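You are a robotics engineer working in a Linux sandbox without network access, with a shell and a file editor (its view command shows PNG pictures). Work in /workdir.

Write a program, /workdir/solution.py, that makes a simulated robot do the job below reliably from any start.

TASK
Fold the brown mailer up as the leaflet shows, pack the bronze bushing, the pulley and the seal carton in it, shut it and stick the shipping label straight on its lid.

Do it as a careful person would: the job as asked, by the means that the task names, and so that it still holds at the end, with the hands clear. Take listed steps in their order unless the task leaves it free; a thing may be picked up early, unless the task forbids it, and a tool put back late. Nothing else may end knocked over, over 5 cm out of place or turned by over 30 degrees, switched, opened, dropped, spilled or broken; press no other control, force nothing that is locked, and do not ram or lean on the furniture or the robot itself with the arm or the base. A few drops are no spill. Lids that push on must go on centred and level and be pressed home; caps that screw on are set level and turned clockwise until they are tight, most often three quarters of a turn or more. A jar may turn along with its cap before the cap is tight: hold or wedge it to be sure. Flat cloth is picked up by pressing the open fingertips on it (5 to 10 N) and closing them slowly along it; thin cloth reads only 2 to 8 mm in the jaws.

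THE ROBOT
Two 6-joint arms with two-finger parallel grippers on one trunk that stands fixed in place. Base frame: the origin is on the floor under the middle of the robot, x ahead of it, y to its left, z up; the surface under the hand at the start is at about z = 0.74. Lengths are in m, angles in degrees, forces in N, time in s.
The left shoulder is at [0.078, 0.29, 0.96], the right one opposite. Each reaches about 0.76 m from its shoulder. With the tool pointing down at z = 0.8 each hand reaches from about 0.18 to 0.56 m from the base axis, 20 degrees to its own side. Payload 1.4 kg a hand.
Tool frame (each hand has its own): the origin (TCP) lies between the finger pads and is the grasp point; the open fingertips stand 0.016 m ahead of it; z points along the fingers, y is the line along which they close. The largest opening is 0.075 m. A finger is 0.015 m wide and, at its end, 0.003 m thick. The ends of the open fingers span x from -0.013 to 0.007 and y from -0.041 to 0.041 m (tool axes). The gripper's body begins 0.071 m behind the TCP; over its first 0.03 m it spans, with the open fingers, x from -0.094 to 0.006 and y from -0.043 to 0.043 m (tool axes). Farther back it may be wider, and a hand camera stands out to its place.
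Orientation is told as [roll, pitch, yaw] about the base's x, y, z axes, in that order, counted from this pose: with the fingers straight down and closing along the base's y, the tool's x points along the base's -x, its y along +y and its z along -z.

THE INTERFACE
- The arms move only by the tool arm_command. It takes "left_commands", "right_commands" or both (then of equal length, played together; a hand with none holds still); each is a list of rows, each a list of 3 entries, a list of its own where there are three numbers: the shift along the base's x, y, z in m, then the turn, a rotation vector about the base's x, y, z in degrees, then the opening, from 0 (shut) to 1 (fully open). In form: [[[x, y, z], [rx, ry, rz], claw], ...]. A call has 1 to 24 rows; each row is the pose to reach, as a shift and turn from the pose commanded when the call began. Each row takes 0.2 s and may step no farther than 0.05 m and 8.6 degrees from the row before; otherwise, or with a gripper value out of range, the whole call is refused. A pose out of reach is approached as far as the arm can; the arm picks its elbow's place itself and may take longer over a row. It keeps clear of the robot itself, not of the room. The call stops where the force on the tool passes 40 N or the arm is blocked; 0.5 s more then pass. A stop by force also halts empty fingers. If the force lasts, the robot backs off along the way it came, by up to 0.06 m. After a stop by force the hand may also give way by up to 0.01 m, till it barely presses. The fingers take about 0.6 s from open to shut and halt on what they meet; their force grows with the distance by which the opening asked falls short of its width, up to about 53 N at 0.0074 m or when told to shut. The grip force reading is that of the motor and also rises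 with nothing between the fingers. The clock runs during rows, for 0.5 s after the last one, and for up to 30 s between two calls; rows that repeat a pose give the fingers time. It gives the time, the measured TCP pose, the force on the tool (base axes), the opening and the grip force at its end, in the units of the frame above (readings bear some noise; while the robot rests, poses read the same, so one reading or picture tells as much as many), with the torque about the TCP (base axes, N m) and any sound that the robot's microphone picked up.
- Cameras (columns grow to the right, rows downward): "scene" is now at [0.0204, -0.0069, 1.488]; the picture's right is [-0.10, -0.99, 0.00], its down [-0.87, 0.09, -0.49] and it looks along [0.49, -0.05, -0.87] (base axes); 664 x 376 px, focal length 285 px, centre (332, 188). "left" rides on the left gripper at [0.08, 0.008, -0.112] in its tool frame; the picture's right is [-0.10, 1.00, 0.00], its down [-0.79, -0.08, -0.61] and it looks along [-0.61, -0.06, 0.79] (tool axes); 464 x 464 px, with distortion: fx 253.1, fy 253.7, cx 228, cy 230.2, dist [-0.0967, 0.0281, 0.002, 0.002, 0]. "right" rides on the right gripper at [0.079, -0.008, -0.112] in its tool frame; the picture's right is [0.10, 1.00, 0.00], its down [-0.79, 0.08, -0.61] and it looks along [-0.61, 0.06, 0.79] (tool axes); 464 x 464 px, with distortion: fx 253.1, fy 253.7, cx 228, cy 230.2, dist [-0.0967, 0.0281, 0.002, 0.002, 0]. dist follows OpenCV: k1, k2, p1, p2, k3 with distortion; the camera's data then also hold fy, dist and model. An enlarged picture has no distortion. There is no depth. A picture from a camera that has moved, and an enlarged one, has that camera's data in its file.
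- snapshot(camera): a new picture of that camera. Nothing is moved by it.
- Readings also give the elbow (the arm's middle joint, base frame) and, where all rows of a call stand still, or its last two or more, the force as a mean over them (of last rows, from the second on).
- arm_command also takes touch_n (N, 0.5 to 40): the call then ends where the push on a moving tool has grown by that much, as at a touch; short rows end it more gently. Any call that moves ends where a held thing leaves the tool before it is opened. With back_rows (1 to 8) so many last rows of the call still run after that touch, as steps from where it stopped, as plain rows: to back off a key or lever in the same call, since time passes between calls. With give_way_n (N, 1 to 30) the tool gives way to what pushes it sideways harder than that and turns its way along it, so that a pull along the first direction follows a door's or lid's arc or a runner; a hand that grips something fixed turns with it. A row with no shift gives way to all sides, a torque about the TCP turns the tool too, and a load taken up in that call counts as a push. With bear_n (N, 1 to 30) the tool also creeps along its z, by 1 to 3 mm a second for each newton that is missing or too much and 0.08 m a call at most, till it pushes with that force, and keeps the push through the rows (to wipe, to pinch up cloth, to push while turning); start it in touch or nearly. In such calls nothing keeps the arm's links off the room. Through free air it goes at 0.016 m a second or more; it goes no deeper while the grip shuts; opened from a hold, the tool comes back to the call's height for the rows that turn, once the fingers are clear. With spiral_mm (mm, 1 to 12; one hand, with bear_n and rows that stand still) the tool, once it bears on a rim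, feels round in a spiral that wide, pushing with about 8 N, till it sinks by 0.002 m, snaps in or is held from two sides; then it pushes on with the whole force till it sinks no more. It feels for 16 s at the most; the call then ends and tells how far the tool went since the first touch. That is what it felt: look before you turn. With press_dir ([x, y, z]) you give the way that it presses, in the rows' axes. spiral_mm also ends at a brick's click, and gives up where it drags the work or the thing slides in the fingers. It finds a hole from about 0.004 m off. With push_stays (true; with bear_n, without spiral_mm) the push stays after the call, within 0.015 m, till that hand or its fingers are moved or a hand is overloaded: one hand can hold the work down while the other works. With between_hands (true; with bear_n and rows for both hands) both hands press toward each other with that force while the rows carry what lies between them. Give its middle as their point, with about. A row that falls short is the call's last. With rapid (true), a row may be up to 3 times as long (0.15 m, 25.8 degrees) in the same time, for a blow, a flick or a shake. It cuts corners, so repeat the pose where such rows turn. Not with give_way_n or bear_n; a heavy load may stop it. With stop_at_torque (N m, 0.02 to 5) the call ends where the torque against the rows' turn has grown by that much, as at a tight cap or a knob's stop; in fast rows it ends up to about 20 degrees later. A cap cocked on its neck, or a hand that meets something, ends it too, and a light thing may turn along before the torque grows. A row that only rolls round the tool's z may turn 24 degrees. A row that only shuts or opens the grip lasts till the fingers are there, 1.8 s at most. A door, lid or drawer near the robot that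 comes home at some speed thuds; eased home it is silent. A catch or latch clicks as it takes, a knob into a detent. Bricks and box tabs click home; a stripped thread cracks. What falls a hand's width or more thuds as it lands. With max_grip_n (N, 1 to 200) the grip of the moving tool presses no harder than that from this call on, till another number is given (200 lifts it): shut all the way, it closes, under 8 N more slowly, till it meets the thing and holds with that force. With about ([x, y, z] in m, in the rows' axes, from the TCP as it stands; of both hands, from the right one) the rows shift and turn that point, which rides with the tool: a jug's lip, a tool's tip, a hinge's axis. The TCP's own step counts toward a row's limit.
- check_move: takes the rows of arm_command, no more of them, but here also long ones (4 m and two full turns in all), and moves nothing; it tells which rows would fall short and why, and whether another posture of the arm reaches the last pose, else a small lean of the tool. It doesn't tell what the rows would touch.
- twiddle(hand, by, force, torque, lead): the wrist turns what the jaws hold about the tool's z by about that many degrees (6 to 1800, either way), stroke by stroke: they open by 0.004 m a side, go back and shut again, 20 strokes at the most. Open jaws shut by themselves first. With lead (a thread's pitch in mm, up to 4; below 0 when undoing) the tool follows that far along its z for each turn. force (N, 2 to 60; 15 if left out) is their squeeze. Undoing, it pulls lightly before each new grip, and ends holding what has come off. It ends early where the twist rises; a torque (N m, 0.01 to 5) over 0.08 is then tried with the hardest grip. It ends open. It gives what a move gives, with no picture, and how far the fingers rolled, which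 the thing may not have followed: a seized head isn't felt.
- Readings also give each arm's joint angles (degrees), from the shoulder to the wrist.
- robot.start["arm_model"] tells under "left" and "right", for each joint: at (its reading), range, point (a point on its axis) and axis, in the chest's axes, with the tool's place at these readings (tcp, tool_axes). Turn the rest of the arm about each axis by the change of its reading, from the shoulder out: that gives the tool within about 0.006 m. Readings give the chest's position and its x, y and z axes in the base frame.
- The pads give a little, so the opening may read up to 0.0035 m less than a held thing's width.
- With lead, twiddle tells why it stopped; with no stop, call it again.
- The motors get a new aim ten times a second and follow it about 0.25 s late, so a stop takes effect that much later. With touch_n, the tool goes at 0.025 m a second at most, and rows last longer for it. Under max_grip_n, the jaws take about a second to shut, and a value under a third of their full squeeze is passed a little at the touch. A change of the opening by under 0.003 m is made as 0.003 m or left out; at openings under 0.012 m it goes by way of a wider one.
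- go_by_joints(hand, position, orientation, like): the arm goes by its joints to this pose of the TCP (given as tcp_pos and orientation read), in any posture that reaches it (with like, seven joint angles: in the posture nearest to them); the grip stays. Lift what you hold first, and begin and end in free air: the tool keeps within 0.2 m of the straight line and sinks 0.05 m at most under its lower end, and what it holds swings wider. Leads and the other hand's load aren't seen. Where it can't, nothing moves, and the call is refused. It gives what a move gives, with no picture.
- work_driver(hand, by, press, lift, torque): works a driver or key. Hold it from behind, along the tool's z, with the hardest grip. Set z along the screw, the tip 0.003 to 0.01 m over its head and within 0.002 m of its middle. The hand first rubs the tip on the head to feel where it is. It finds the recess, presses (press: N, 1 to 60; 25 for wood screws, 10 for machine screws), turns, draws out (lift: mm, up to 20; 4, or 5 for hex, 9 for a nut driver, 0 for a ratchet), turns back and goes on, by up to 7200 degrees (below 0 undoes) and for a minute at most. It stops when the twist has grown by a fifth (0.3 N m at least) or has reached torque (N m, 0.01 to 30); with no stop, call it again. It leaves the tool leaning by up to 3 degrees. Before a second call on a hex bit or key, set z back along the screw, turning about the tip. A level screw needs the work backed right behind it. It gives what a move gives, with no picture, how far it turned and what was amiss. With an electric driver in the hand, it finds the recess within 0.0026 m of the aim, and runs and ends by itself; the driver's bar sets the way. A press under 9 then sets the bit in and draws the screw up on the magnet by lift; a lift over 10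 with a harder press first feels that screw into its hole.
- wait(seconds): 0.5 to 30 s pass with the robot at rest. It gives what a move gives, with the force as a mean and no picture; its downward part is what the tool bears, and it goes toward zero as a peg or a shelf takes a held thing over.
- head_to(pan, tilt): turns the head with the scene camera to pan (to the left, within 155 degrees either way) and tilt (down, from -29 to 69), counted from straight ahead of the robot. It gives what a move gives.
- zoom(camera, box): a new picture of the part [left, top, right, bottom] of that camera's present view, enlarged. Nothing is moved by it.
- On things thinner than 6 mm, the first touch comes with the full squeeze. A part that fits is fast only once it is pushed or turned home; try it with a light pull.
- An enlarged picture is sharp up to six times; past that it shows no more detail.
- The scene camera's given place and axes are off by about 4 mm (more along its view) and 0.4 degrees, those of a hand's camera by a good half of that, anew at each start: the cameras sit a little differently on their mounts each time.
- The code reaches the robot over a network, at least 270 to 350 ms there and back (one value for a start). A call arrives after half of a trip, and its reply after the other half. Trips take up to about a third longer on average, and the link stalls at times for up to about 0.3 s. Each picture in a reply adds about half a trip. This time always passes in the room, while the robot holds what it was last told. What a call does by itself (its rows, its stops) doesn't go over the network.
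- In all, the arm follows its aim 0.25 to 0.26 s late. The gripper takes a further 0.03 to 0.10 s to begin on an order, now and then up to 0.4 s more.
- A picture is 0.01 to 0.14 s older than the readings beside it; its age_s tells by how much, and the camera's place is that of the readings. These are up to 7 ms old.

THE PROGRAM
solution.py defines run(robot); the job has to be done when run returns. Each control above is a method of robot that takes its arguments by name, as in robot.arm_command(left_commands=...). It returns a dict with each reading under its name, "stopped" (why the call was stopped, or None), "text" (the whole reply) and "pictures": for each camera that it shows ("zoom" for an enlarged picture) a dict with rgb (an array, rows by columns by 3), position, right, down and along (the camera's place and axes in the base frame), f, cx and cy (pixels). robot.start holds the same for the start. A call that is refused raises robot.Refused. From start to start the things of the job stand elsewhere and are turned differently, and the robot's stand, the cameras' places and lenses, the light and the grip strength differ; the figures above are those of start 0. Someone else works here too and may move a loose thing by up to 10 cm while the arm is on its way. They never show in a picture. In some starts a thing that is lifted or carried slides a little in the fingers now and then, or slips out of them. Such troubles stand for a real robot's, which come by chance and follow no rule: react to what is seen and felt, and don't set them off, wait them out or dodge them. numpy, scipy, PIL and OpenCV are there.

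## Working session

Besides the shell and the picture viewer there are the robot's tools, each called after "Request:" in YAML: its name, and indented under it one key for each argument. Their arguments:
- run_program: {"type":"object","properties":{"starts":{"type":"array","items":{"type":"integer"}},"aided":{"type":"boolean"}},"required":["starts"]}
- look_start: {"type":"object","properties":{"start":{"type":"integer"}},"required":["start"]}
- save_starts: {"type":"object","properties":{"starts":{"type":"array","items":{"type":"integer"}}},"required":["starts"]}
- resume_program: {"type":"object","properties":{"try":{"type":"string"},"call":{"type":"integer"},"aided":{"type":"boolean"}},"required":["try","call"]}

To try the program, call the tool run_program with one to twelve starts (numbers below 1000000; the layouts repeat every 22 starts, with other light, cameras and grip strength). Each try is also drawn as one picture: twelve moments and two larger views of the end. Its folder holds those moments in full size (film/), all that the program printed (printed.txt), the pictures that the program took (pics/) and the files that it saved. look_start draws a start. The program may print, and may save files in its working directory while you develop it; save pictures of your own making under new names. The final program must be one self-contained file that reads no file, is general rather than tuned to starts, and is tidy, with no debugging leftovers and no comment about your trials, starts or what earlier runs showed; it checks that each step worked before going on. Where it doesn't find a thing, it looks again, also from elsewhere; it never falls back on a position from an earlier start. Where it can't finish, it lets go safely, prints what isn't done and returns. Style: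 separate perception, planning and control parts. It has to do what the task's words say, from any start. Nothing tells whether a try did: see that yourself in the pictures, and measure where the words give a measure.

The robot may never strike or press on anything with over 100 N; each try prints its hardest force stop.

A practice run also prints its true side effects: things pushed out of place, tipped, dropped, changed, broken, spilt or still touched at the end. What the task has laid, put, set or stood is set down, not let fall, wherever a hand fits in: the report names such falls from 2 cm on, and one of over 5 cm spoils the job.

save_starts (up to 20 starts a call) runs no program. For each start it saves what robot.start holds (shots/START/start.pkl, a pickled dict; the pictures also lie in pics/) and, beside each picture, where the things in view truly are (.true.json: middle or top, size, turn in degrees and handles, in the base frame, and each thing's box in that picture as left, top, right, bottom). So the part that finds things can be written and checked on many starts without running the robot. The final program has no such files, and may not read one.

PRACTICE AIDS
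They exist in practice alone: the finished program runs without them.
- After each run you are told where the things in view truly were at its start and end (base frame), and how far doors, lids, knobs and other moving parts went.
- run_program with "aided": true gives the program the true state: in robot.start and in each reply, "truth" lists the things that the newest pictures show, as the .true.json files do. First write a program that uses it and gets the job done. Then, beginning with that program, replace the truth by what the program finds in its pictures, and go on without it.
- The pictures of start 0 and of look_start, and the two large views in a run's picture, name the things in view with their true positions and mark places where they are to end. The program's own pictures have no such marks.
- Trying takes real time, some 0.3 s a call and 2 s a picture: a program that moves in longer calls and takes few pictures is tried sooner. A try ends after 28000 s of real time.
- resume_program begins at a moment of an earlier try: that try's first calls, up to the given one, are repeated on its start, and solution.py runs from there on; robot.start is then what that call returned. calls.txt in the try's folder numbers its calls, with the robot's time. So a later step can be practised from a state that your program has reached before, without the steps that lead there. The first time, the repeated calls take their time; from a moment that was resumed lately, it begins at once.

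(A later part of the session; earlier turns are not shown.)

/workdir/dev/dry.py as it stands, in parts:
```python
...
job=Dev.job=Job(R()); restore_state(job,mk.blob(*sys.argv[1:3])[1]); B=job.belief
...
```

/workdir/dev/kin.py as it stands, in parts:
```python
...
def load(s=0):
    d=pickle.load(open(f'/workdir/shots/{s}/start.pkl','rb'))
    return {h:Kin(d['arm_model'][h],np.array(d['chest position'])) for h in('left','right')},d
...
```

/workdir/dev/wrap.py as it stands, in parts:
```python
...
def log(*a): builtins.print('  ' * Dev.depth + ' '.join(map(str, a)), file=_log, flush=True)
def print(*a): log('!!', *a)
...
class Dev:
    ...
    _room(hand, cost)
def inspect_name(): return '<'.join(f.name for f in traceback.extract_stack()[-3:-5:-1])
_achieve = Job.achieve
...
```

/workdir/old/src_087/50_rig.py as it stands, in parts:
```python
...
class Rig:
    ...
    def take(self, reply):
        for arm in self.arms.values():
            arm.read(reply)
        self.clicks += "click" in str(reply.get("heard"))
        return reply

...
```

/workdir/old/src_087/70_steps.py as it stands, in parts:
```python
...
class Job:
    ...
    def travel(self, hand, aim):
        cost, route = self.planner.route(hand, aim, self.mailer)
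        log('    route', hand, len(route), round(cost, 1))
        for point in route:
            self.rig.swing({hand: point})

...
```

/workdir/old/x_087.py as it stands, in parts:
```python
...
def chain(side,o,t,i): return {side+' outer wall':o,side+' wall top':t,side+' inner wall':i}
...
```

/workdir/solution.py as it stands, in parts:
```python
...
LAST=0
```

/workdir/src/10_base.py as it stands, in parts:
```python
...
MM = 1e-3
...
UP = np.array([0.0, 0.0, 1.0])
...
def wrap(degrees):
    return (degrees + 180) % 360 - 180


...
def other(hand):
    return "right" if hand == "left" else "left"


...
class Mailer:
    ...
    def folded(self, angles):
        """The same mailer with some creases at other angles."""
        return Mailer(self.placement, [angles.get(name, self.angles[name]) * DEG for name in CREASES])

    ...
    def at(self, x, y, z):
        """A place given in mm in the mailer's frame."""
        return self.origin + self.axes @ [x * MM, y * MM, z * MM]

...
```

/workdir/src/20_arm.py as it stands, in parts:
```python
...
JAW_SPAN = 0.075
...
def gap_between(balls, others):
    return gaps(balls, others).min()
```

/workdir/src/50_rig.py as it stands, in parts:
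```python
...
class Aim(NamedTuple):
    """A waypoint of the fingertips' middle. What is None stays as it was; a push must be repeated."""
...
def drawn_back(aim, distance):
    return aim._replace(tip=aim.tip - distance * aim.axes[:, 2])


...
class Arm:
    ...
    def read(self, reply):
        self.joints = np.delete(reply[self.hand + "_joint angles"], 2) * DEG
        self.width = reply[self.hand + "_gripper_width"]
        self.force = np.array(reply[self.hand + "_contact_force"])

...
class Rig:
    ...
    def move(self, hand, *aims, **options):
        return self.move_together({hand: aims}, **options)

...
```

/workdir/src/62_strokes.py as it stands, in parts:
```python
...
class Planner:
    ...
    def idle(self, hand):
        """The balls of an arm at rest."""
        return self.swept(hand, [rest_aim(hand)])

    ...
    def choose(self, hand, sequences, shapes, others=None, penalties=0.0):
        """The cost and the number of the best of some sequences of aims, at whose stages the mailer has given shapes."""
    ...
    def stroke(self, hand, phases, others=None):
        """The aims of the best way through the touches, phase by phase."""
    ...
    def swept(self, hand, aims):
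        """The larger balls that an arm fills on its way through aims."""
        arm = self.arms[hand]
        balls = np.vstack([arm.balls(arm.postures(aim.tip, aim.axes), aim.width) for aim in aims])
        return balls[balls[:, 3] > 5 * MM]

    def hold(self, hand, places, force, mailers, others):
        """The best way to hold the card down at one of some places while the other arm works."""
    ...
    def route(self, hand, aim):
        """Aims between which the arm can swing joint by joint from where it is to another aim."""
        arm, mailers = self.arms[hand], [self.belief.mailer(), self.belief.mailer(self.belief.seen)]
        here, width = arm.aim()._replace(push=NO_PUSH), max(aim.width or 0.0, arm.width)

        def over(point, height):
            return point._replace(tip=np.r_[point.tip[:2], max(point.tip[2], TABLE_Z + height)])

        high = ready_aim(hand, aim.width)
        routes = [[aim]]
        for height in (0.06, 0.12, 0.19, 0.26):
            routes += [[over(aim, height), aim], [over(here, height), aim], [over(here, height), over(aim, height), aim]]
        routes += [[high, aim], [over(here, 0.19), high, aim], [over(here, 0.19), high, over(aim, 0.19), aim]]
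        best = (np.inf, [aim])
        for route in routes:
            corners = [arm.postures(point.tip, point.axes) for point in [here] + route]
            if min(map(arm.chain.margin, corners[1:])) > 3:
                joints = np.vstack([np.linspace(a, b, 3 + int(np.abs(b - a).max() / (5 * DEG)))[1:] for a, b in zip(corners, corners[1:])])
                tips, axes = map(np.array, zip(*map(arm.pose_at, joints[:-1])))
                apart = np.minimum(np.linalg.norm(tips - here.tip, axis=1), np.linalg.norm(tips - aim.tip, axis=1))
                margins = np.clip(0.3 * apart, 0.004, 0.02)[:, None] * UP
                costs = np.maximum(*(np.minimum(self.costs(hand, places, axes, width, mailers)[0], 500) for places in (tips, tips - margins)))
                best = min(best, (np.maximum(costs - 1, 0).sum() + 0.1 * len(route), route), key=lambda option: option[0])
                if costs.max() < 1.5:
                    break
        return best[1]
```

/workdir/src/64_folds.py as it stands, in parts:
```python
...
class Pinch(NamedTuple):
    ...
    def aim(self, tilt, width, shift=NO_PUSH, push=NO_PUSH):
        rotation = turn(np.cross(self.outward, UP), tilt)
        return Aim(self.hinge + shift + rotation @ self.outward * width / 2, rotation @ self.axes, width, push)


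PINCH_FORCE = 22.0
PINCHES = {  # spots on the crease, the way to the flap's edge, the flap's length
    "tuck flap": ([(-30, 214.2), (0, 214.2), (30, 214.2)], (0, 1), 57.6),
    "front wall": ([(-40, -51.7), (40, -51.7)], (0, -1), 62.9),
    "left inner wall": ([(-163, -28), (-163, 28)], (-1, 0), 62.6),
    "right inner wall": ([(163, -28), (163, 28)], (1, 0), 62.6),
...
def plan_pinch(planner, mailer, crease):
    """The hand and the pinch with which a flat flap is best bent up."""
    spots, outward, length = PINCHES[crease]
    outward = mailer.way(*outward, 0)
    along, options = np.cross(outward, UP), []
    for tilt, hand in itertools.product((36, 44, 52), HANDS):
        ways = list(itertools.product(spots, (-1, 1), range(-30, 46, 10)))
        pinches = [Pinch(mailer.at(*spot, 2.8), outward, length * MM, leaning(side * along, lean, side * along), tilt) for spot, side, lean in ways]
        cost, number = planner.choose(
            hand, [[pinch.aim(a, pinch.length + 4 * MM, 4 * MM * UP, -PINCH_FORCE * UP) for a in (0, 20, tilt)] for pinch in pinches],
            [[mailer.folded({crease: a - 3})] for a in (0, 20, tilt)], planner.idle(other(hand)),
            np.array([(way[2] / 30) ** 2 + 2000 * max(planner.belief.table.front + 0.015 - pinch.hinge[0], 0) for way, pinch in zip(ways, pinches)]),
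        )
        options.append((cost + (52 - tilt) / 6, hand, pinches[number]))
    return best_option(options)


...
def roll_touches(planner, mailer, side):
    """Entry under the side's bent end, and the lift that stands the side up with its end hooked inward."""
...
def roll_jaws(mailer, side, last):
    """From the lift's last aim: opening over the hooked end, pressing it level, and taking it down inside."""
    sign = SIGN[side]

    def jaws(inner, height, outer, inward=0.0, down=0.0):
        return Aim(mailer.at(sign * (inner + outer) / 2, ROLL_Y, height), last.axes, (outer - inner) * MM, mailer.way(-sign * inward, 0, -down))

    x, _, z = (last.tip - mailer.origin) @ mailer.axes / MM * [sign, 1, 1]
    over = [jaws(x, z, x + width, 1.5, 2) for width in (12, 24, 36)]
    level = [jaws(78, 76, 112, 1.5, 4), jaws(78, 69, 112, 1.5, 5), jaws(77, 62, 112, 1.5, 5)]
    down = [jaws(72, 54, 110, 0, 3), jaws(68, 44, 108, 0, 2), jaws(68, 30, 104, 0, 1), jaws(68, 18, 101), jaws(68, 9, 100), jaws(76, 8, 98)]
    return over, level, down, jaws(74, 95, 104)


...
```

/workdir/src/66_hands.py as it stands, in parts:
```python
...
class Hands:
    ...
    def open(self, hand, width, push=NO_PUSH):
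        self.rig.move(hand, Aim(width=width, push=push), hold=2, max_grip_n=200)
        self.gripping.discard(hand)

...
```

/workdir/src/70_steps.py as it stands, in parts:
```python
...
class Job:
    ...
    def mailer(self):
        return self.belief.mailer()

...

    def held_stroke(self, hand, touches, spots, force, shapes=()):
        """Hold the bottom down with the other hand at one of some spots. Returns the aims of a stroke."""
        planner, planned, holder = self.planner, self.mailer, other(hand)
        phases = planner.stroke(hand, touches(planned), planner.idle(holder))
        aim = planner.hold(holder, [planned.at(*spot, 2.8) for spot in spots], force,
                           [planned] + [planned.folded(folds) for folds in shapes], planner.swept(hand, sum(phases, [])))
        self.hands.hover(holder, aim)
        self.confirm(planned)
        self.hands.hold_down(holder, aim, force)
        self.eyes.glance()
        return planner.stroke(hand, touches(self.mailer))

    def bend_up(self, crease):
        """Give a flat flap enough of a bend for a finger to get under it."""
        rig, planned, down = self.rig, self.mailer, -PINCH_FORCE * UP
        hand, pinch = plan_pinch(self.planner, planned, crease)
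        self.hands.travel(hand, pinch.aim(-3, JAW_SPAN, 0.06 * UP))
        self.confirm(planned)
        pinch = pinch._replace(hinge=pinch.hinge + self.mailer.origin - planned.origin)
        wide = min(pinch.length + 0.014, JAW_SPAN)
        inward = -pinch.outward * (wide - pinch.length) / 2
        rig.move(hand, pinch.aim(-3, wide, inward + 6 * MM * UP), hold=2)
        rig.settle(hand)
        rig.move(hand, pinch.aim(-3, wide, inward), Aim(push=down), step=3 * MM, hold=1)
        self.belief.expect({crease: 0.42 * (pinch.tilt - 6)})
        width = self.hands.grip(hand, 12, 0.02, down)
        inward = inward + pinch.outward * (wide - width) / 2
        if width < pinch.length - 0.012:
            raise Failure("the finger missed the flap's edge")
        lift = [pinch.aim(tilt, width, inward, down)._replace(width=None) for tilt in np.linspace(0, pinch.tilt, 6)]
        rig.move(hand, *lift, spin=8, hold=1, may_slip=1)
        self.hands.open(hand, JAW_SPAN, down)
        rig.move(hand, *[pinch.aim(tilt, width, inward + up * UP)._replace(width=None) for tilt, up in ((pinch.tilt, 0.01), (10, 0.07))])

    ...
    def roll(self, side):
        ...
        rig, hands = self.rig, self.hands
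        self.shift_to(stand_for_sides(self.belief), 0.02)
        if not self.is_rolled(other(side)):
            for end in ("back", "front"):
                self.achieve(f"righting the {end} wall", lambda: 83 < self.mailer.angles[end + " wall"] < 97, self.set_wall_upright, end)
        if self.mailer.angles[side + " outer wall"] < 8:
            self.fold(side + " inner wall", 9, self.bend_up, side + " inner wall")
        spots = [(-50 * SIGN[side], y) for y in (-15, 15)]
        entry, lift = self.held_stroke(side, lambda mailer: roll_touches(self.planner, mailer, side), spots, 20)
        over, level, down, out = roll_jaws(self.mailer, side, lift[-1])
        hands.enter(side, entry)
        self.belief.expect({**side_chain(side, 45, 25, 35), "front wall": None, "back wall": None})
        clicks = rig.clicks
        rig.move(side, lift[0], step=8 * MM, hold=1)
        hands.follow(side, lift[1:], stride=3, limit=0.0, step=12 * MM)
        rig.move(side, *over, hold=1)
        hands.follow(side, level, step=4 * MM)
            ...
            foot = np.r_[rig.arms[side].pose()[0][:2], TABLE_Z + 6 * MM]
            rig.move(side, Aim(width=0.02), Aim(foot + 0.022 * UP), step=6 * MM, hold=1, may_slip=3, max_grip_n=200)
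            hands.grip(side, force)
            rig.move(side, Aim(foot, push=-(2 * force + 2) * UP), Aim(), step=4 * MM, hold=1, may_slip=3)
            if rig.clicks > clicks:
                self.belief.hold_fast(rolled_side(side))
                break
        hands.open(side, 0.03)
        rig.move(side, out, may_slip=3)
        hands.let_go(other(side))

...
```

```bash
cd /workdir && cat src/50_rig.py
```

```text
# ======================================================================================
# Control: moving the fingertips to true poses with soft arms
# ======================================================================================

NO_PUSH = np.zeros(3)
ROWS_PER_CALL = 24


class Stopped(Failure):
    """The robot ended a move early."""


def row_of(stop):
    """The number of the row in which a call was stopped."""
    found = re.search(r"row (\d+)", stop)
    return int(found[1]) if found else 1


class Aim(NamedTuple):
    """A waypoint of the fingertips' middle. What is None stays as it was; a push must be repeated."""
    tip: np.ndarray = None
    axes: np.ndarray = None
    width: float = None
    push: np.ndarray = NO_PUSH


def raised(aim, height):
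    return aim._replace(tip=aim.tip + height * UP)


def drawn_back(aim, distance):
    return aim._replace(tip=aim.tip - distance * aim.axes[:, 2])


class Row(NamedTuple):
    """One step of an arm: the joint readings wanted and the command that brings them about."""
    wanted: np.ndarray
    command: np.ndarray
    width: float
    push: np.ndarray
    sliding: np.ndarray  # which way each joint last slid, -1 to 1


class Arm:
    def __init__(self, hand, belief, reply):
        self.hand, self.chain, self.belief = hand, CHAINS[hand], belief
        self.read(reply)
        self.row = Row(self.joints, self.joints, min(self.width, JAW_SPAN), NO_PUSH, np.zeros(6))

    def read(self, reply):
        self.joints = np.delete(reply[self.hand + "_joint angles"], 2) * DEG
        self.width = reply[self.hand + "_gripper_width"]
        self.force = np.array(reply[self.hand + "_contact_force"])

    def stay_here(self):
        self.row = Row(self.joints, self.joints, self.row.width, NO_PUSH, np.zeros(6))

    def errors(self, joints, push):
        """True joint angles less those read, while the fingertips push with a force."""
        bending = self.belief.mean[FLEX[self.hand]] * self.chain.push_torques(joints, push)
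        return self.belief.joint_errors(self.hand, joints) - bending

    def pose_at(self, joints, push=NO_PUSH):
        tip, axes = self.chain.tip(joints + self.errors(joints, push))
        return tip + self.belief.mean[BASE_SHIFT[self.hand]], axes

    def pose(self):
        """Where the fingertips are."""
        return self.pose_at(self.joints, self.row.push)

    def aim(self):
        """Where the fingertips were last sent."""
        return Aim(*self.pose_at(self.row.wanted, self.row.push), self.row.width, self.row.push)

    def postures(self, tips, axes):
        """About the joint readings for many poses at once."""
        return self.chain.solve(tips - self.belief.mean[BASE_SHIFT[self.hand]], axes) - self.belief.mean[OFFSETS[self.hand]]

    def joints_for(self, tip, axes, push=NO_PUSH):
        """The joint readings at which the fingertips truly have a pose, or None."""
        true = self.chain.solve(tip - self.belief.mean[BASE_SHIFT[self.hand]], axes)
        if np.isnan(true).any():
            return None
        joints = true - self.errors(true - self.errors(true, push), push)
        return joints if self.chain.margin(joints) > 0 else None

    def balls(self, joints=None, width=None):
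        """The room that the arm takes up, now or at other readings."""
        joints, width = self.joints if joints is None else joints, self.width if width is None else width
        return self.chain.balls(joints + self.errors(joints, NO_PUSH), width) + np.r_[self.belief.mean[BASE_SHIFT[self.hand]], 0]

    def row_after(self, last, wanted, width, push):
        sliding = np.clip(last.sliding + (wanted - last.wanted) / (0.25 * DEG), -1, 1)
        command = wanted + sliding * self.chain.friction(wanted) + self.chain.push_torques(wanted, push) / SERVO_STIFFNESS
        return Row(wanted, command, width, push, sliding)

    def line(self, last, start, end, count):
        """Rows along a straight line between two aims."""
        rows, swing = [], log_rot(end.axes @ start.axes.T)
        for share in np.arange(1, count + 1) / count:
            tip, push = start.tip + share * (end.tip - start.tip), start.push + share * (end.push - start.push)
            wanted = self.joints_for(tip, exp_rot(share * swing) @ start.axes, push)
            if wanted is None:
                raise Failure(f"the {self.hand} hand cannot reach {np.round(tip, 3)}")
            last = self.row_after(last, wanted, start.width + share * (end.width - start.width), push)
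            rows.append(last)
        return rows

    def sweep(self, last, wanted, width):
        """Rows along a straight line of the joints."""
        first, count = last, int(np.abs(wanted - last.wanted).max() / (6 * DEG)) + 1
        rows = []
        for share in np.arange(1, count + 1) / count:
            last = self.row_after(last, first.wanted + share * (wanted - first.wanted), width, NO_PUSH)
            rows.append(last)
        return rows

    def miss(self):
        """From the fingertips to their aim, along the tool's axes."""
        tip, axes = self.pose()
        return (self.aim().tip - tip) @ axes

    def correction(self):
        """A row that takes out, with the wrist, what the sticking of the joints has left across the tool."""
        row, change = self.row, np.zeros(6)
        slopes = self.chain.tip_slopes(self.joints)[3:5] @ self.pose()[1][:, :2]
        change[3:5] = np.linalg.solve(slopes @ slopes.T + 1e-4 * np.eye(2), slopes @ self.miss()[:2])
        moved = np.abs(change) > 0.15 * DEG
        onward = moved & (change * row.sliding > 0)
        command = np.where(onward, row.command + change, row.command)
        command = np.where(moved & ~onward, self.joints + change + np.sign(change) * self.chain.friction(self.joints), command)
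        return row._replace(command=command, sliding=np.where(moved, np.sign(change), row.sliding))

    def step_between(self, first, second):
        """The shift and turn (degrees) of the commanded TCP from one row to another."""
        (start, start_axes), (end, end_axes) = (self.chain.forward(row.command)[:2] for row in (first, second))
        return end - start, log_rot(end_axes @ start_axes.T) / DEG


class Rig:
    """The robot's controls, in true poses."""

    def __init__(self, robot, belief):
        self.robot = robot
        self.arms = {hand: Arm(hand, belief, robot.start) for hand in HANDS}
        self.clicks = 0

    def call(self, control, **arguments):
        try:
            reply = getattr(self.robot, control)(**arguments)
        except self.robot.Refused as refusal:
            raise Stopped(str(refusal))
        for arm in self.arms.values():
            arm.read(reply)
        self.clicks += "click" in str(reply.get("heard"))
        return reply

    def play(self, rows, hold=0, may_slip=0, **options):
        """Run rows for one or both hands, then rest for some more."""
        count = max(map(len, rows.values())) + hold
        rows = {hand: self.led(hand_rows + hand_rows[-1:] * (count - len(hand_rows))) for hand, hand_rows in rows.items()}
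        steps = self.shortened([self.arms[hand] for hand in rows], zip(*rows.values()))
        while steps:
            part, steps = steps[:ROWS_PER_CALL], steps[ROWS_PER_CALL:]
            reply = self.send(dict(zip(rows, zip(*part))), options)
            trouble = reply["stopped"] or next((f"{key}: {reply[key]}" for key in reply if "reach" in key), None)
            if trouble:
                left = dict(zip(rows, map(list, zip(*part[min(row_of(trouble), len(part)) - 1:] + steps))))
                left = {hand: left.get(hand, [arm.row]) for hand, arm in self.arms.items()}
                for hand in HANDS if reply["stopped"] else rows:
                    self.arms[hand].stay_here()
                if may_slip and "held thing left" in trouble:
                    return self.play(left, 1, may_slip - 1, **options)
                raise Stopped(trouble)
        return reply

    def send(self, rows, options):
        commands = {
            hand + "_commands": [
                [*(v.tolist() for v in self.arms[hand].step_between(self.arms[hand].row, row)), float(np.clip(row.width / JAW_SPAN, 0, 1))]
                for row in hand_rows
            ]
            for hand, hand_rows in rows.items()
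        }
        reply = self.call("arm_command", **commands, **options)
        for hand, hand_rows in rows.items():
            self.arms[hand].row = hand_rows[-1]
        return reply

    @staticmethod
    def led(rows):
        """The same rows with the slow wrist joints commanded a little early."""
        return [a._replace(command=a.command + WRIST_DELAY * (b.wanted - a.wanted)) for a, b in zip(rows, rows[1:] + rows[-1:])]

    @staticmethod
    def shortened(arms, steps):
        """The same steps, with those divided that are longer than the robot allows."""
        result, last = [], [arm.row for arm in arms]
        for step in steps:
            sizes = [arm.step_between(a, b) for arm, a, b in zip(arms, last, step)]
            count = 1 + int(max(max(np.linalg.norm(shift) / 0.046, np.linalg.norm(swing) / 8.0) for shift, swing in sizes))
            for share in np.arange(1, count + 1) / count:
                result.append([b._replace(command=a.command + share * (b.command - a.command)) for a, b in zip(last, step)])
            last = step
        return result

    def move_together(self, paths, step=20 * MM, spin=5.0, hold=0, **options):
        """Lead the hands through equally many aims, in straight lines of at most step and spin a row."""
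        starts = {hand: self.arms[hand].aim() for hand in paths}
        rows = {hand: [self.arms[hand].row] for hand in paths}
        for aims in zip(*paths.values()):
            ends, count = {}, 1
            for (hand, start), aim in zip(starts.items(), aims):
                end = ends[hand] = Aim(*(old if new is None else new for old, new in zip(start, aim)))
                count = max(count, np.linalg.norm(end.tip - start.tip) / step, np.linalg.norm(end.push - start.push) / 4,
                            np.linalg.norm(log_rot(end.axes @ start.axes.T)) / DEG / spin)
            for hand in paths:
                rows[hand] += self.arms[hand].line(rows[hand][-1], starts[hand], ends[hand], int(np.ceil(count - 0.01)))
            starts = ends
        return self.play({hand: rows[hand][1:] for hand in paths}, hold, **options)

    def move(self, hand, *aims, **options):
        return self.move_together({hand: aims}, **options)

    def approach(self, hand, aim):
        """Go to an aim next to something, slowly at the last, and settle there."""
        way = aim.tip - self.arms[hand].aim().tip
        if np.linalg.norm(way) > 0.02:
            self.move(hand, aim._replace(tip=aim.tip - 0.015 * unit(way)))
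        self.move(hand, aim, step=5 * MM, hold=2)
        self.settle(hand)

    def swing(self, routes, hold=0):
        """Take hands through free air by way of far-off aims, joint by joint."""
        rows = {}
        for hand, aims in routes.items():
            arm = self.arms[hand]
            rows[hand] = [arm.row]
            for aim in aims:
                wanted, last = arm.joints_for(aim.tip, aim.axes), rows[hand][-1]
                if wanted is None:
                    raise Failure(f"the {hand} hand cannot reach {np.round(aim.tip, 3)}")
                rows[hand] += [last] + arm.sweep(last, wanted, last.width if aim.width is None else aim.width)
        self.play({hand: hand_rows[2:] for hand, hand_rows in rows.items()}, hold)

    def settle(self, *hands, within=1.2 * MM, tries=3):
        """Work hands that hang free closer to their aims."""
        for _ in range(tries):
            arms = [self.arms[hand] for hand in hands]
            rows = {arm.hand: [arm.correction()] for arm in arms if np.linalg.norm(arm.miss()[:2]) > within}
            if not rows:
                return
            self.play(rows, hold=1)

    def view(self, name, box=None):
        """A new picture of a camera, or of a part of its field."""
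        if box is None:
            picture = self.robot.snapshot(camera=name)["pictures"][name]
        else:
            picture = self.robot.zoom(camera=name, box=[int(round(side)) for side in box])["pictures"]["zoom"]
        return View(name, picture, {hand: arm.joints for hand, arm in self.arms.items()},
                    {hand: arm.width for hand, arm in self.arms.items()})

    def turn_head(self, pan, tilt):
        self.call("head_to", pan=pan, tilt=tilt)

    def wait(self, seconds):
        self.call("wait", seconds=seconds)

    def resync(self, hand):
        """After a stop, make the robot's command to a free arm agree with the arm's readings again."""
        reply, arm = self.call("wait", seconds=0.5), self.arms[hand]
        arm.stay_here()
        self.call("go_by_joints", hand=hand, position=list(reply[hand + "_tcp_pos"]),
                  orientation=list(reply[hand + "_orientation"]), like=list(reply[hand + "_joint angles"]))
```

```bash
cd /workdir && python3 - <<'E'
import re
p='src/64_folds.py'; s=open(p).read()
s=s.replace('''        return Aim(self.hinge + shift + rotation @ self.outward * width / 2, rotation @ self.axes, width, push)
''','''        return Aim(self.hinge + shift + rotation @ self.outward * width / 2, rotation @ self.axes, width, push)

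    def hovering(self):
        return drawn_back(self.aim(0, JAW_SPAN, -0.007 * self.outward), 0.045)

    def leaving(self):
        return [self.aim(self.tilt, self.length, 0.01 * UP)._replace(width=None), self.aim(25, self.length, 0.06 * UP)._replace(width=None)]
''')
s=s.replace('''            hand, [[pinch.aim(a, pinch.length + 4 * MM, 4 * MM * UP, -PINCH_FORCE * UP) for a in (0, 20, tilt)] for pinch in pinches],
            [[mailer.folded({crease: a - 3})] for a in (0, 20, tilt)], planner.idle(other(hand)),''','''            hand, [[pinch.hovering()] + [pinch.aim(a, pinch.length + 4 * MM, 4 * MM * UP, -PINCH_FORCE * UP) for a in (-3, 20, tilt)] for pinch in pinches],
            [[mailer.folded({crease: a})] for a in (0, 0, 17, tilt - 3)], planner.idle(other(hand)),''')
open(p,'w').write(s)
p='src/70_steps.py'; s=open(p).read()
s=s.replace("self.hands.travel(hand, pinch.aim(-3, JAW_SPAN, 0.06 * UP))","self.hands.travel(hand, pinch.hovering())")
s=s.replace("rig.move(hand, *[pinch.aim(tilt, width, inward + up * UP)._replace(width=None) for tilt, up in ((pinch.tilt, 0.01), (10, 0.07))])","rig.move(hand, *pinch.leaving())")
open(p,'w').write(s)
p='dev/wrap.py'; s=open(p).read()
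s=s.replace("def inspect_name():",'''_best = best_option
def best_option(options):
    hand, plan = _best(options); a = plan if isinstance(plan, (Pinch, Carry)) else None
    M = Dev.job.mailer; cost = min(o[0] for o in options)
    if isinstance(plan, Pinch): log('pinch', hand, np.round((plan.hinge - M.origin) @ M.axes * 1e3)[:2], 'z', np.round(plan.axes[:, 2] @ M.axes, 2).tolist(), 'tilt', plan.tilt, 'cost %.1f' % cost)
    elif isinstance(plan, Carry): log('carry lean %.0f cost %.1f' % (np.degrees(np.arccos(-plan.take.axes[2, 2])), cost))
    elif isinstance(plan, tuple): log('label', plan[1], 'take lean %.0f' % np.degrees(np.arccos(-plan[0].axes[2, 2])), 'cost %.1f' % cost)
    else: log('plan', hand, 'z', np.round(plan[0].axes[:, 2] @ M.axes, 2).tolist(), 'x', np.round(plan[0].axes[:, 0] @ M.axes, 1).tolist(), 'cost %.1f' % cost)
    return hand, plan
def inspect_name():''')
open(p,'w').write(s)
E
cat > dev/dd.sh <<'E'
#!/bin/bash
# dev/dd.sh START [LAST] [python]: dry run from the end of the bearings
cd /workdir; d=$(ls -d runs/08[78]_start$1 | tail -1); m=$(python3 -c "import pickle;print(list(pickle.load(open('$d/marks.pkl','rb')))[-1])")
OMP_NUM_THREADS=1 OPENBLAS_NUM_THREADS=1 timeout 560 python3 dev/dry.py $(basename $d) $m ${2:-8} "Dev.step=1;$3" > tmp/dry$1.txt 2>&1
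E
chmod +x dev/dd.sh; dev/dd.sh 5 & dev/dd.sh 1; wait; cut -c1-200 tmp/dry5.txt | tail -70; echo; cut -c1-200 tmp/dry1.txt | tail -40
```

```text
#69 == folding the front and back walls (1 s)
#69 > the tuck flap
  pinch left [-30. 214.] z [0.34, -0.0, -0.94] tilt 52 cost 3.0
#77 > the front wall
  pinch left [-40. -52.] z [0.17, -0.0, -0.98] tilt 52 cost 2.6
#85 > the back wall
  cost left 8 stroke<held_stroke
  cost left 8 stroke<held_stroke
#106 > the front wall
  ! ['raise_wall', 'enter', 'travel', 'swing'] ['right'] gap 118 margin 14 low 113 body -2
  ! ['enter', 'approach', 'move', 'move_together'] ['right'] gap 96 margin 27 low 81 body -1
  ! ['raise_wall', 'let_go', 'move', 'move_together'] ['left'] gap 113 margin 10 low 12 body -2
#127 == folding the ears (10 s)
#127 > the left back ear
  #127 > shifting the mailer
    plan left z [0.0, 0.0, -1.0] x [-1.0, -0.0, 0.0] cost 0.0
#150 > the left front ear
  ! ['fold_ear', 'enter', 'move', 'move_together'] ['left'] gap 90 margin 18 low 92 body -1
#164 > the right back ear
#178 > the right front ear
  ! ['fold_ear', 'enter', 'travel', 'swing'] ['right'] gap 69 margin 13 low 140 body -0
  ! ['fold_ear', 'enter', 'move', 'move_together'] ['right'] gap 48 margin 63 low 85 body -4
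#192 == rolling the side walls (35 s)
#192 > the right side wall
  #192 > righting the back wall
  #204 > righting the front wall
  #216 > the right inner wall
    pinch right [163. -28.] z [0.0, 0.34, -0.94] tilt 36 cost 6.2
  ! ['roll', 'follow', 'move', 'move_together'] ['right'] gap 24 margin 42 low 97 body 53
  ! ['roll', 'follow', 'move', 'move_together'] ['right'] gap 22 margin 46 low 87 body 53
  ! ['grip', 'grip', 'move', 'move_together'] ['right'] gap 25 margin 47 low 87 body 53
  ! ['act', 'roll', 'move', 'move_together'] ['right'] gap 25 margin 44 low 87 body 53
  ! ['act', 'roll', 'move', 'move_together'] ['right'] gap 24 margin 44 low 83 body 51
  ! ['open_', 'open', 'move', 'move_together'] ['right'] gap 24 margin 47 low 85 body 53
#250 > the left side wall
  #250 > the left inner wall
    pinch left [-163.  -28.] z [0.0, 0.34, -0.94] tilt 36 cost 5.9
  ! ['roll', 'follow', 'move', 'move_together'] ['left'] gap 24 margin 50 low 123 body 53
  ! ['roll', 'follow', 'move', 'move_together'] ['left'] gap 18 margin 49 low 97 body 53
  ! ['roll', 'follow', 'move', 'move_together'] ['left'] gap 17 margin 48 low 87 body 53
  ! ['grip', 'grip', 'move', 'move_together'] ['left'] gap 20 margin 48 low 87 body 53
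  ! ['act', 'roll', 'move', 'move_together'] ['left'] gap 20 margin 48 low 87 body 53
  ! ['grip', 'grip', 'move', 'move_together'] ['left'] gap 22 margin 49 low 107 body 53
  ! ['act', 'roll', 'move', 'move_together'] ['left'] gap 19 margin 48 low 83 body 51
  ! ['open_', 'open', 'move', 'move_together'] ['left'] gap 19 margin 48 low 85 body 53
  ! ['act', 'roll', 'move', 'move_together'] ['left'] gap 22 margin 49 low 103 body 53
#284 == folding the tuck flap and the wings (45 s)
#284 > the tuck flap
  #284 > shifting the mailer
    plan left z [0.0, 0.0, -1.0] x [-1.0, 0.0, 0.0] cost 0.0
#312 > the left lid wing
  cost right 84 plan_wall_hold<hold_front_wall
#334 > the right lid wing
#356 == packing the parts (51 s)
#356 > packing the seal carton
  carry lean 12 cost 2.7
#370 > packing the pulley
  cost left 14 best_option<best_option
  carry lean 12 cost 14.0
#384 > packing the bronze bushing
  carry lean 0 cost 0.3
#398 == shutting the lid (54 s)
#398 > the lid
  plan left z [0.34, 0.16, -0.93] x [-0.9, 0.1, -0.3] cost 5.0
#424 == sticking the label on (55 s)
#424 > taking the label
  label (10, np.int64(52), 1) take lean 46 cost 1.2
! ['label', 'lay_label', 'move', 'move_together'] ['right'] gap 34 margin 37 low 86 body -6
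! ['label', 'lay_label', 'travel', 'swing'] ['right'] gap -21 margin 10 low 169 body 39
ok 454 57 s

  ! ['grip', 'grip', 'move', 'move_together'] ['right'] gap 24 margin 41 low 107 body 53
  ! ['act', 'roll', 'move', 'move_together'] ['right'] gap 19 margin 42 low 81 body 52
  ! ['open_', 'open', 'move', 'move_together'] ['right'] gap 19 margin 45 low 85 body 53
  ! ['act', 'roll', 'move', 'move_together'] ['right'] gap 23 margin 30 low 103 body 53
#289 > the left side wall
  #289 > the left inner wall
    pinch left [-163.  -28.] z [0.0, 0.34, -0.94] tilt 36 cost 5.7
  ! ['roll', 'follow', 'move', 'move_together'] ['left'] gap 20 margin 45 low 97 body 53
  ! ['roll', 'follow', 'move', 'move_together'] ['left'] gap 17 margin 45 low 87 body 53
  ! ['grip', 'grip', 'move', 'move_together'] ['left'] gap 19 margin 45 low 87 body 53
  ! ['act', 'roll', 'move', 'move_together'] ['left'] gap 19 margin 45 low 87 body 53
  ! ['grip', 'grip', 'move', 'move_together'] ['left'] gap 25 margin 46 low 107 body 53
  ! ['act', 'roll', 'move', 'move_together'] ['left'] gap 19 margin 44 low 83 body 50
  ! ['open_', 'open', 'move', 'move_together'] ['left'] gap 19 margin 45 low 85 body 53
  ! ['act', 'roll', 'move', 'move_together'] ['left'] gap 25 margin 45 low 103 body 53
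#323 == folding the tuck flap and the wings (46 s)
#323 > the tuck flap
  #323 > shifting the mailer
    plan left z [0.0, 0.0, -1.0] x [-1.0, 0.0, 0.0] cost 0.0
  cost right 12 plan_wall_hold<hold_front_wall
#351 > the left lid wing
#373 > the right lid wing
#395 == packing the parts (52 s)
#395 > packing the seal carton
  carry lean 12 cost 2.7
#409 > packing the pulley
  cost left 15 best_option<best_option
  carry lean 12 cost 14.9
  ! ['pack_part', 'retire', 'travel', 'swing'] ['left'] gap 253 margin 3 low 175 body 72
#423 > packing the bronze bushing
  carry lean 0 cost 0.3
#437 == shutting the lid (56 s)
#437 > the lid
  plan left z [0.17, 0.17, -0.97] x [-1.0, 0.0, -0.2] cost 4.1
#463 == sticking the label on (57 s)
#463 > taking the label
  label (0, np.int64(52), 1) take lean 45 cost 0.3
! ['label', 'lay_label', 'move', 'move_together'] ['right'] gap 28 margin 41 low 96 body -4
! ['label', 'lay_label', 'travel', 'swing'] ['right'] gap -26 margin 8 low 157 body 42
ok 493 59 s
```

```bash
cd /workdir && python3 - <<'E'
p='src/70_steps.py'; s=open(p).read()
s=s.replace('''    def held_stroke(self, hand, touches, spots, force, shapes=()):
        """Hold the bottom down with the other hand at one of some spots. Returns the aims of a stroke."""
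        planner, planned, holder = self.planner, self.mailer, other(hand)
        phases = planner.stroke(hand, touches(planned), planner.idle(holder))
        aim = planner.hold(holder, [planned.at(*spot, 2.8) for spot in spots], force,
                           [planned] + [planned.folded(folds) for folds in shapes], planner.swept(hand, sum(phases, [])))
''','''    def held_stroke(self, hand, touches, spots, force, shapes=(), sequel=lambda last: []):
        """Hold the bottom down with the other hand at one of some spots. Returns the aims of a stroke."""
        planner, planned, holder = self.planner, self.mailer, other(hand)
        aims = sum(planner.stroke(hand, touches(planned), planner.idle(holder)), [])
        aim = planner.hold(holder, [planned.at(*spot, 2.8) for spot in spots], force,
                           [planned] + [planned.folded(folds) for folds in shapes], planner.swept(hand, aims + sequel(aims[-1])))
''')
s=s.replace('''lambda mailer: roll_touches(self.planner, mailer, side), spots, 20)''','''lambda mailer: roll_touches(self.planner, mailer, side), spots, 20,
                                       sequel=lambda last: sum(roll_jaws(self.mailer, side, last), []))''')
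s=s.replace("rig.move(side, out, may_slip=3)","rig.move(side, *out, may_slip=3)")
open(p,'w').write(s)
p='src/64_folds.py'; s=open(p).read()
s=s.replace("return over, level, down, jaws(74, 95, 104)","return over, level, down, [jaws(74, 95, 104)]")
open(p,'w').write(s)
p='src/62_strokes.py'; s=open(p).read()
s=s.replace('''        routes += [[high, aim], [over(here, 0.19), high, aim], [over(here, 0.19), high, over(aim, 0.19), aim]]
''','''        aside = here._replace(tip=here.tip + [0, 0.12 * arm.chain.side, 0.03])
        routes += [[high, aim], [over(here, 0.19), high, aim], [over(here, 0.19), high, over(aim, 0.19), aim], [aside, aim]]
''')
open(p,'w').write(s)
E
cat > tmp/dbg.py <<'E'
_pw=plan_wall_hold
def plan_wall_hold(planner,mailer,hand,others):
    g=_pw(planner,mailer,hand,others)
    log('hold',hand,np.round((g.tip-mailer.origin)@mailer.axes*1e3),np.round(g.axes[:,2]@mailer.axes,2).tolist(),np.round(g.axes[:,0]@mailer.axes,1).tolist(),'alone %.1f'%planner.choose(hand,[[g._replace(width=.03)]],[[mailer]],planner.idle(other(hand)))[0],'gap %.0f'%(1e3*gap_between(planner.swept(hand,[g]),others)))
    return g
E
dev/dd.sh 5 8 "exec(open('/workdir/tmp/dbg.py').read())" & dev/dd.sh 2 8 "exec(open('/workdir/tmp/dbg.py').read())"; wait; cut -c1-200 tmp/dry5.txt | tail -n +22 | grep -v '^#.*>'; echo; cut -c1-200 tmp/dry2.txt | grep -v '^#.*>' 
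```

```text
  ! ['fold_ear', 'enter', 'move', 'move_together'] ['left'] gap 90 margin 18 low 92 body -1
  ! ['fold_ear', 'enter', 'travel', 'swing'] ['right'] gap 69 margin 13 low 140 body -0
  ! ['fold_ear', 'enter', 'move', 'move_together'] ['right'] gap 48 margin 63 low 85 body -4
#192 == rolling the side walls (33 s)
  #192 > righting the back wall
  #204 > righting the front wall
  #216 > the right inner wall
    pinch right [163. -28.] z [0.0, 0.34, -0.94] tilt 36 cost 6.2
  #250 > the left inner wall
    pinch left [-163.  -28.] z [0.0, 0.34, -0.94] tilt 36 cost 5.9
#284 == folding the tuck flap and the wings (44 s)
  #284 > shifting the mailer
    plan left z [0.0, 0.0, -1.0] x [-1.0, 0.0, 0.0] cost 0.0
  hold right [ 45. -52.  40.] [-0.59, 0.0, -0.81] [0.8, -0.0, -0.6] alone 0.2 gap 15
  cost right 84 plan_wall_hold<plan_wall_hold
  hold right [ 45. -52.  40.] [-0.59, 0.0, -0.81] [0.8, -0.0, -0.6] alone 0.2 gap -6
  hold left [-45. -52.  40.] [0.59, -0.0, -0.81] [-0.8, 0.0, -0.6] alone 0.2 gap 34
#356 == packing the parts (50 s)
  carry lean 12 cost 2.7
  cost left 14 best_option<best_option
  carry lean 12 cost 14.0
  carry lean 0 cost 0.3
#398 == shutting the lid (54 s)
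  plan left z [0.34, 0.16, -0.93] x [-0.9, 0.1, -0.3] cost 5.0
#424 == sticking the label on (55 s)
  label (10, np.int64(52), 1) take lean 46 cost 1.2
! ['label', 'lay_label', 'move', 'move_together'] ['right'] gap 34 margin 37 low 86 body -6
! ['label', 'lay_label', 'travel', 'swing'] ['right'] gap -0 margin 10 low 149 body 33
ok 454 56 s

#50 == laying out the blank (0 s)
  cost left 12 best_option<best_option
  carry lean 28 cost 12.4
  carry lean 0 cost 0.0
#84 == folding the front and back walls (2 s)
  pinch left [ -0. 214.] z [0.64, -0.0, -0.77] tilt 52 cost 6.1
  pinch left [ 40. -52.] z [0.34, -0.0, -0.94] tilt 52 cost 2.6
  cost left 9 stroke<held_stroke
  cost left 9 stroke<held_stroke
#142 == folding the ears (10 s)
  #142 > shifting the mailer
    plan left z [0.0, 0.0, -1.0] x [-1.0, -0.0, 0.0] cost 0.0
!! Trouble with the left front ear: the right hand cannot reach [0.4 0.1 0.8]
#208 == rolling the side walls (33 s)
  #208 > righting the back wall
  #220 > righting the front wall
    ! ['nudge', 'retrace', 'move', 'move_together'] ['right'] gap 34 margin 26 low 103 body -3
  #232 > the right inner wall
    cost right 12 best_option<best_option
    pinch right [163. -28.] z [0.0, 0.34, -0.94] tilt 36 cost 11.9
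  #266 > the left inner wall
    cost left 12 best_option<best_option
    pinch left [-163.  -28.] z [0.0, 0.34, -0.94] tilt 36 cost 11.9
  ! ['roll', 'follow', 'move', 'move_together'] ['left'] gap 24 margin 52 low 97 body 68
  ! ['roll', 'follow', 'move', 'move_together'] ['left'] gap 22 margin 52 low 87 body 68
  ! ['grip', 'grip', 'move', 'move_together'] ['left'] gap 25 margin 52 low 87 body 68
  ! ['act', 'roll', 'move', 'move_together'] ['left'] gap 25 margin 52 low 87 body 68
  ! ['act', 'roll', 'move', 'move_together'] ['left'] gap 24 margin 51 low 82 body 66
  ! ['open_', 'open', 'move', 'move_together'] ['left'] gap 24 margin 51 low 85 body 68
#300 == folding the tuck flap and the wings (44 s)
  #300 > shifting the mailer
    plan left z [0.0, 0.0, -1.0] x [-1.0, 0.0, 0.0] cost 0.0
  hold right [ 45. -52.  40.] [-0.41, -0.0, -0.91] [0.9, -0.0, -0.4] alone 0.2 gap 22
  hold right [ 45. -52.  40.] [-0.59, 0.0, -0.81] [0.8, -0.0, -0.6] alone 0.3 gap 54
  hold left [-45. -52.  40.] [0.59, -0.0, -0.81] [-0.8, 0.0, -0.6] alone 0.2 gap 35
#372 == packing the parts (50 s)
  carry lean 12 cost 2.7
  cost left 14 best_option<best_option
  carry lean 12 cost 14.4
  carry lean 0 cost 0.3
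#414 == shutting the lid (53 s)
  plan left z [0.5, 0.15, -0.85] x [-0.9, 0.1, -0.5] cost 7.6
#440 == sticking the label on (54 s)
  label (0, np.int64(52), 1) take lean 45 cost 0.3
! ['label', 'lay_label', 'travel', 'swing'] ['right'] gap 23 margin 17 low 160 body 43
ok 470 56 s
```

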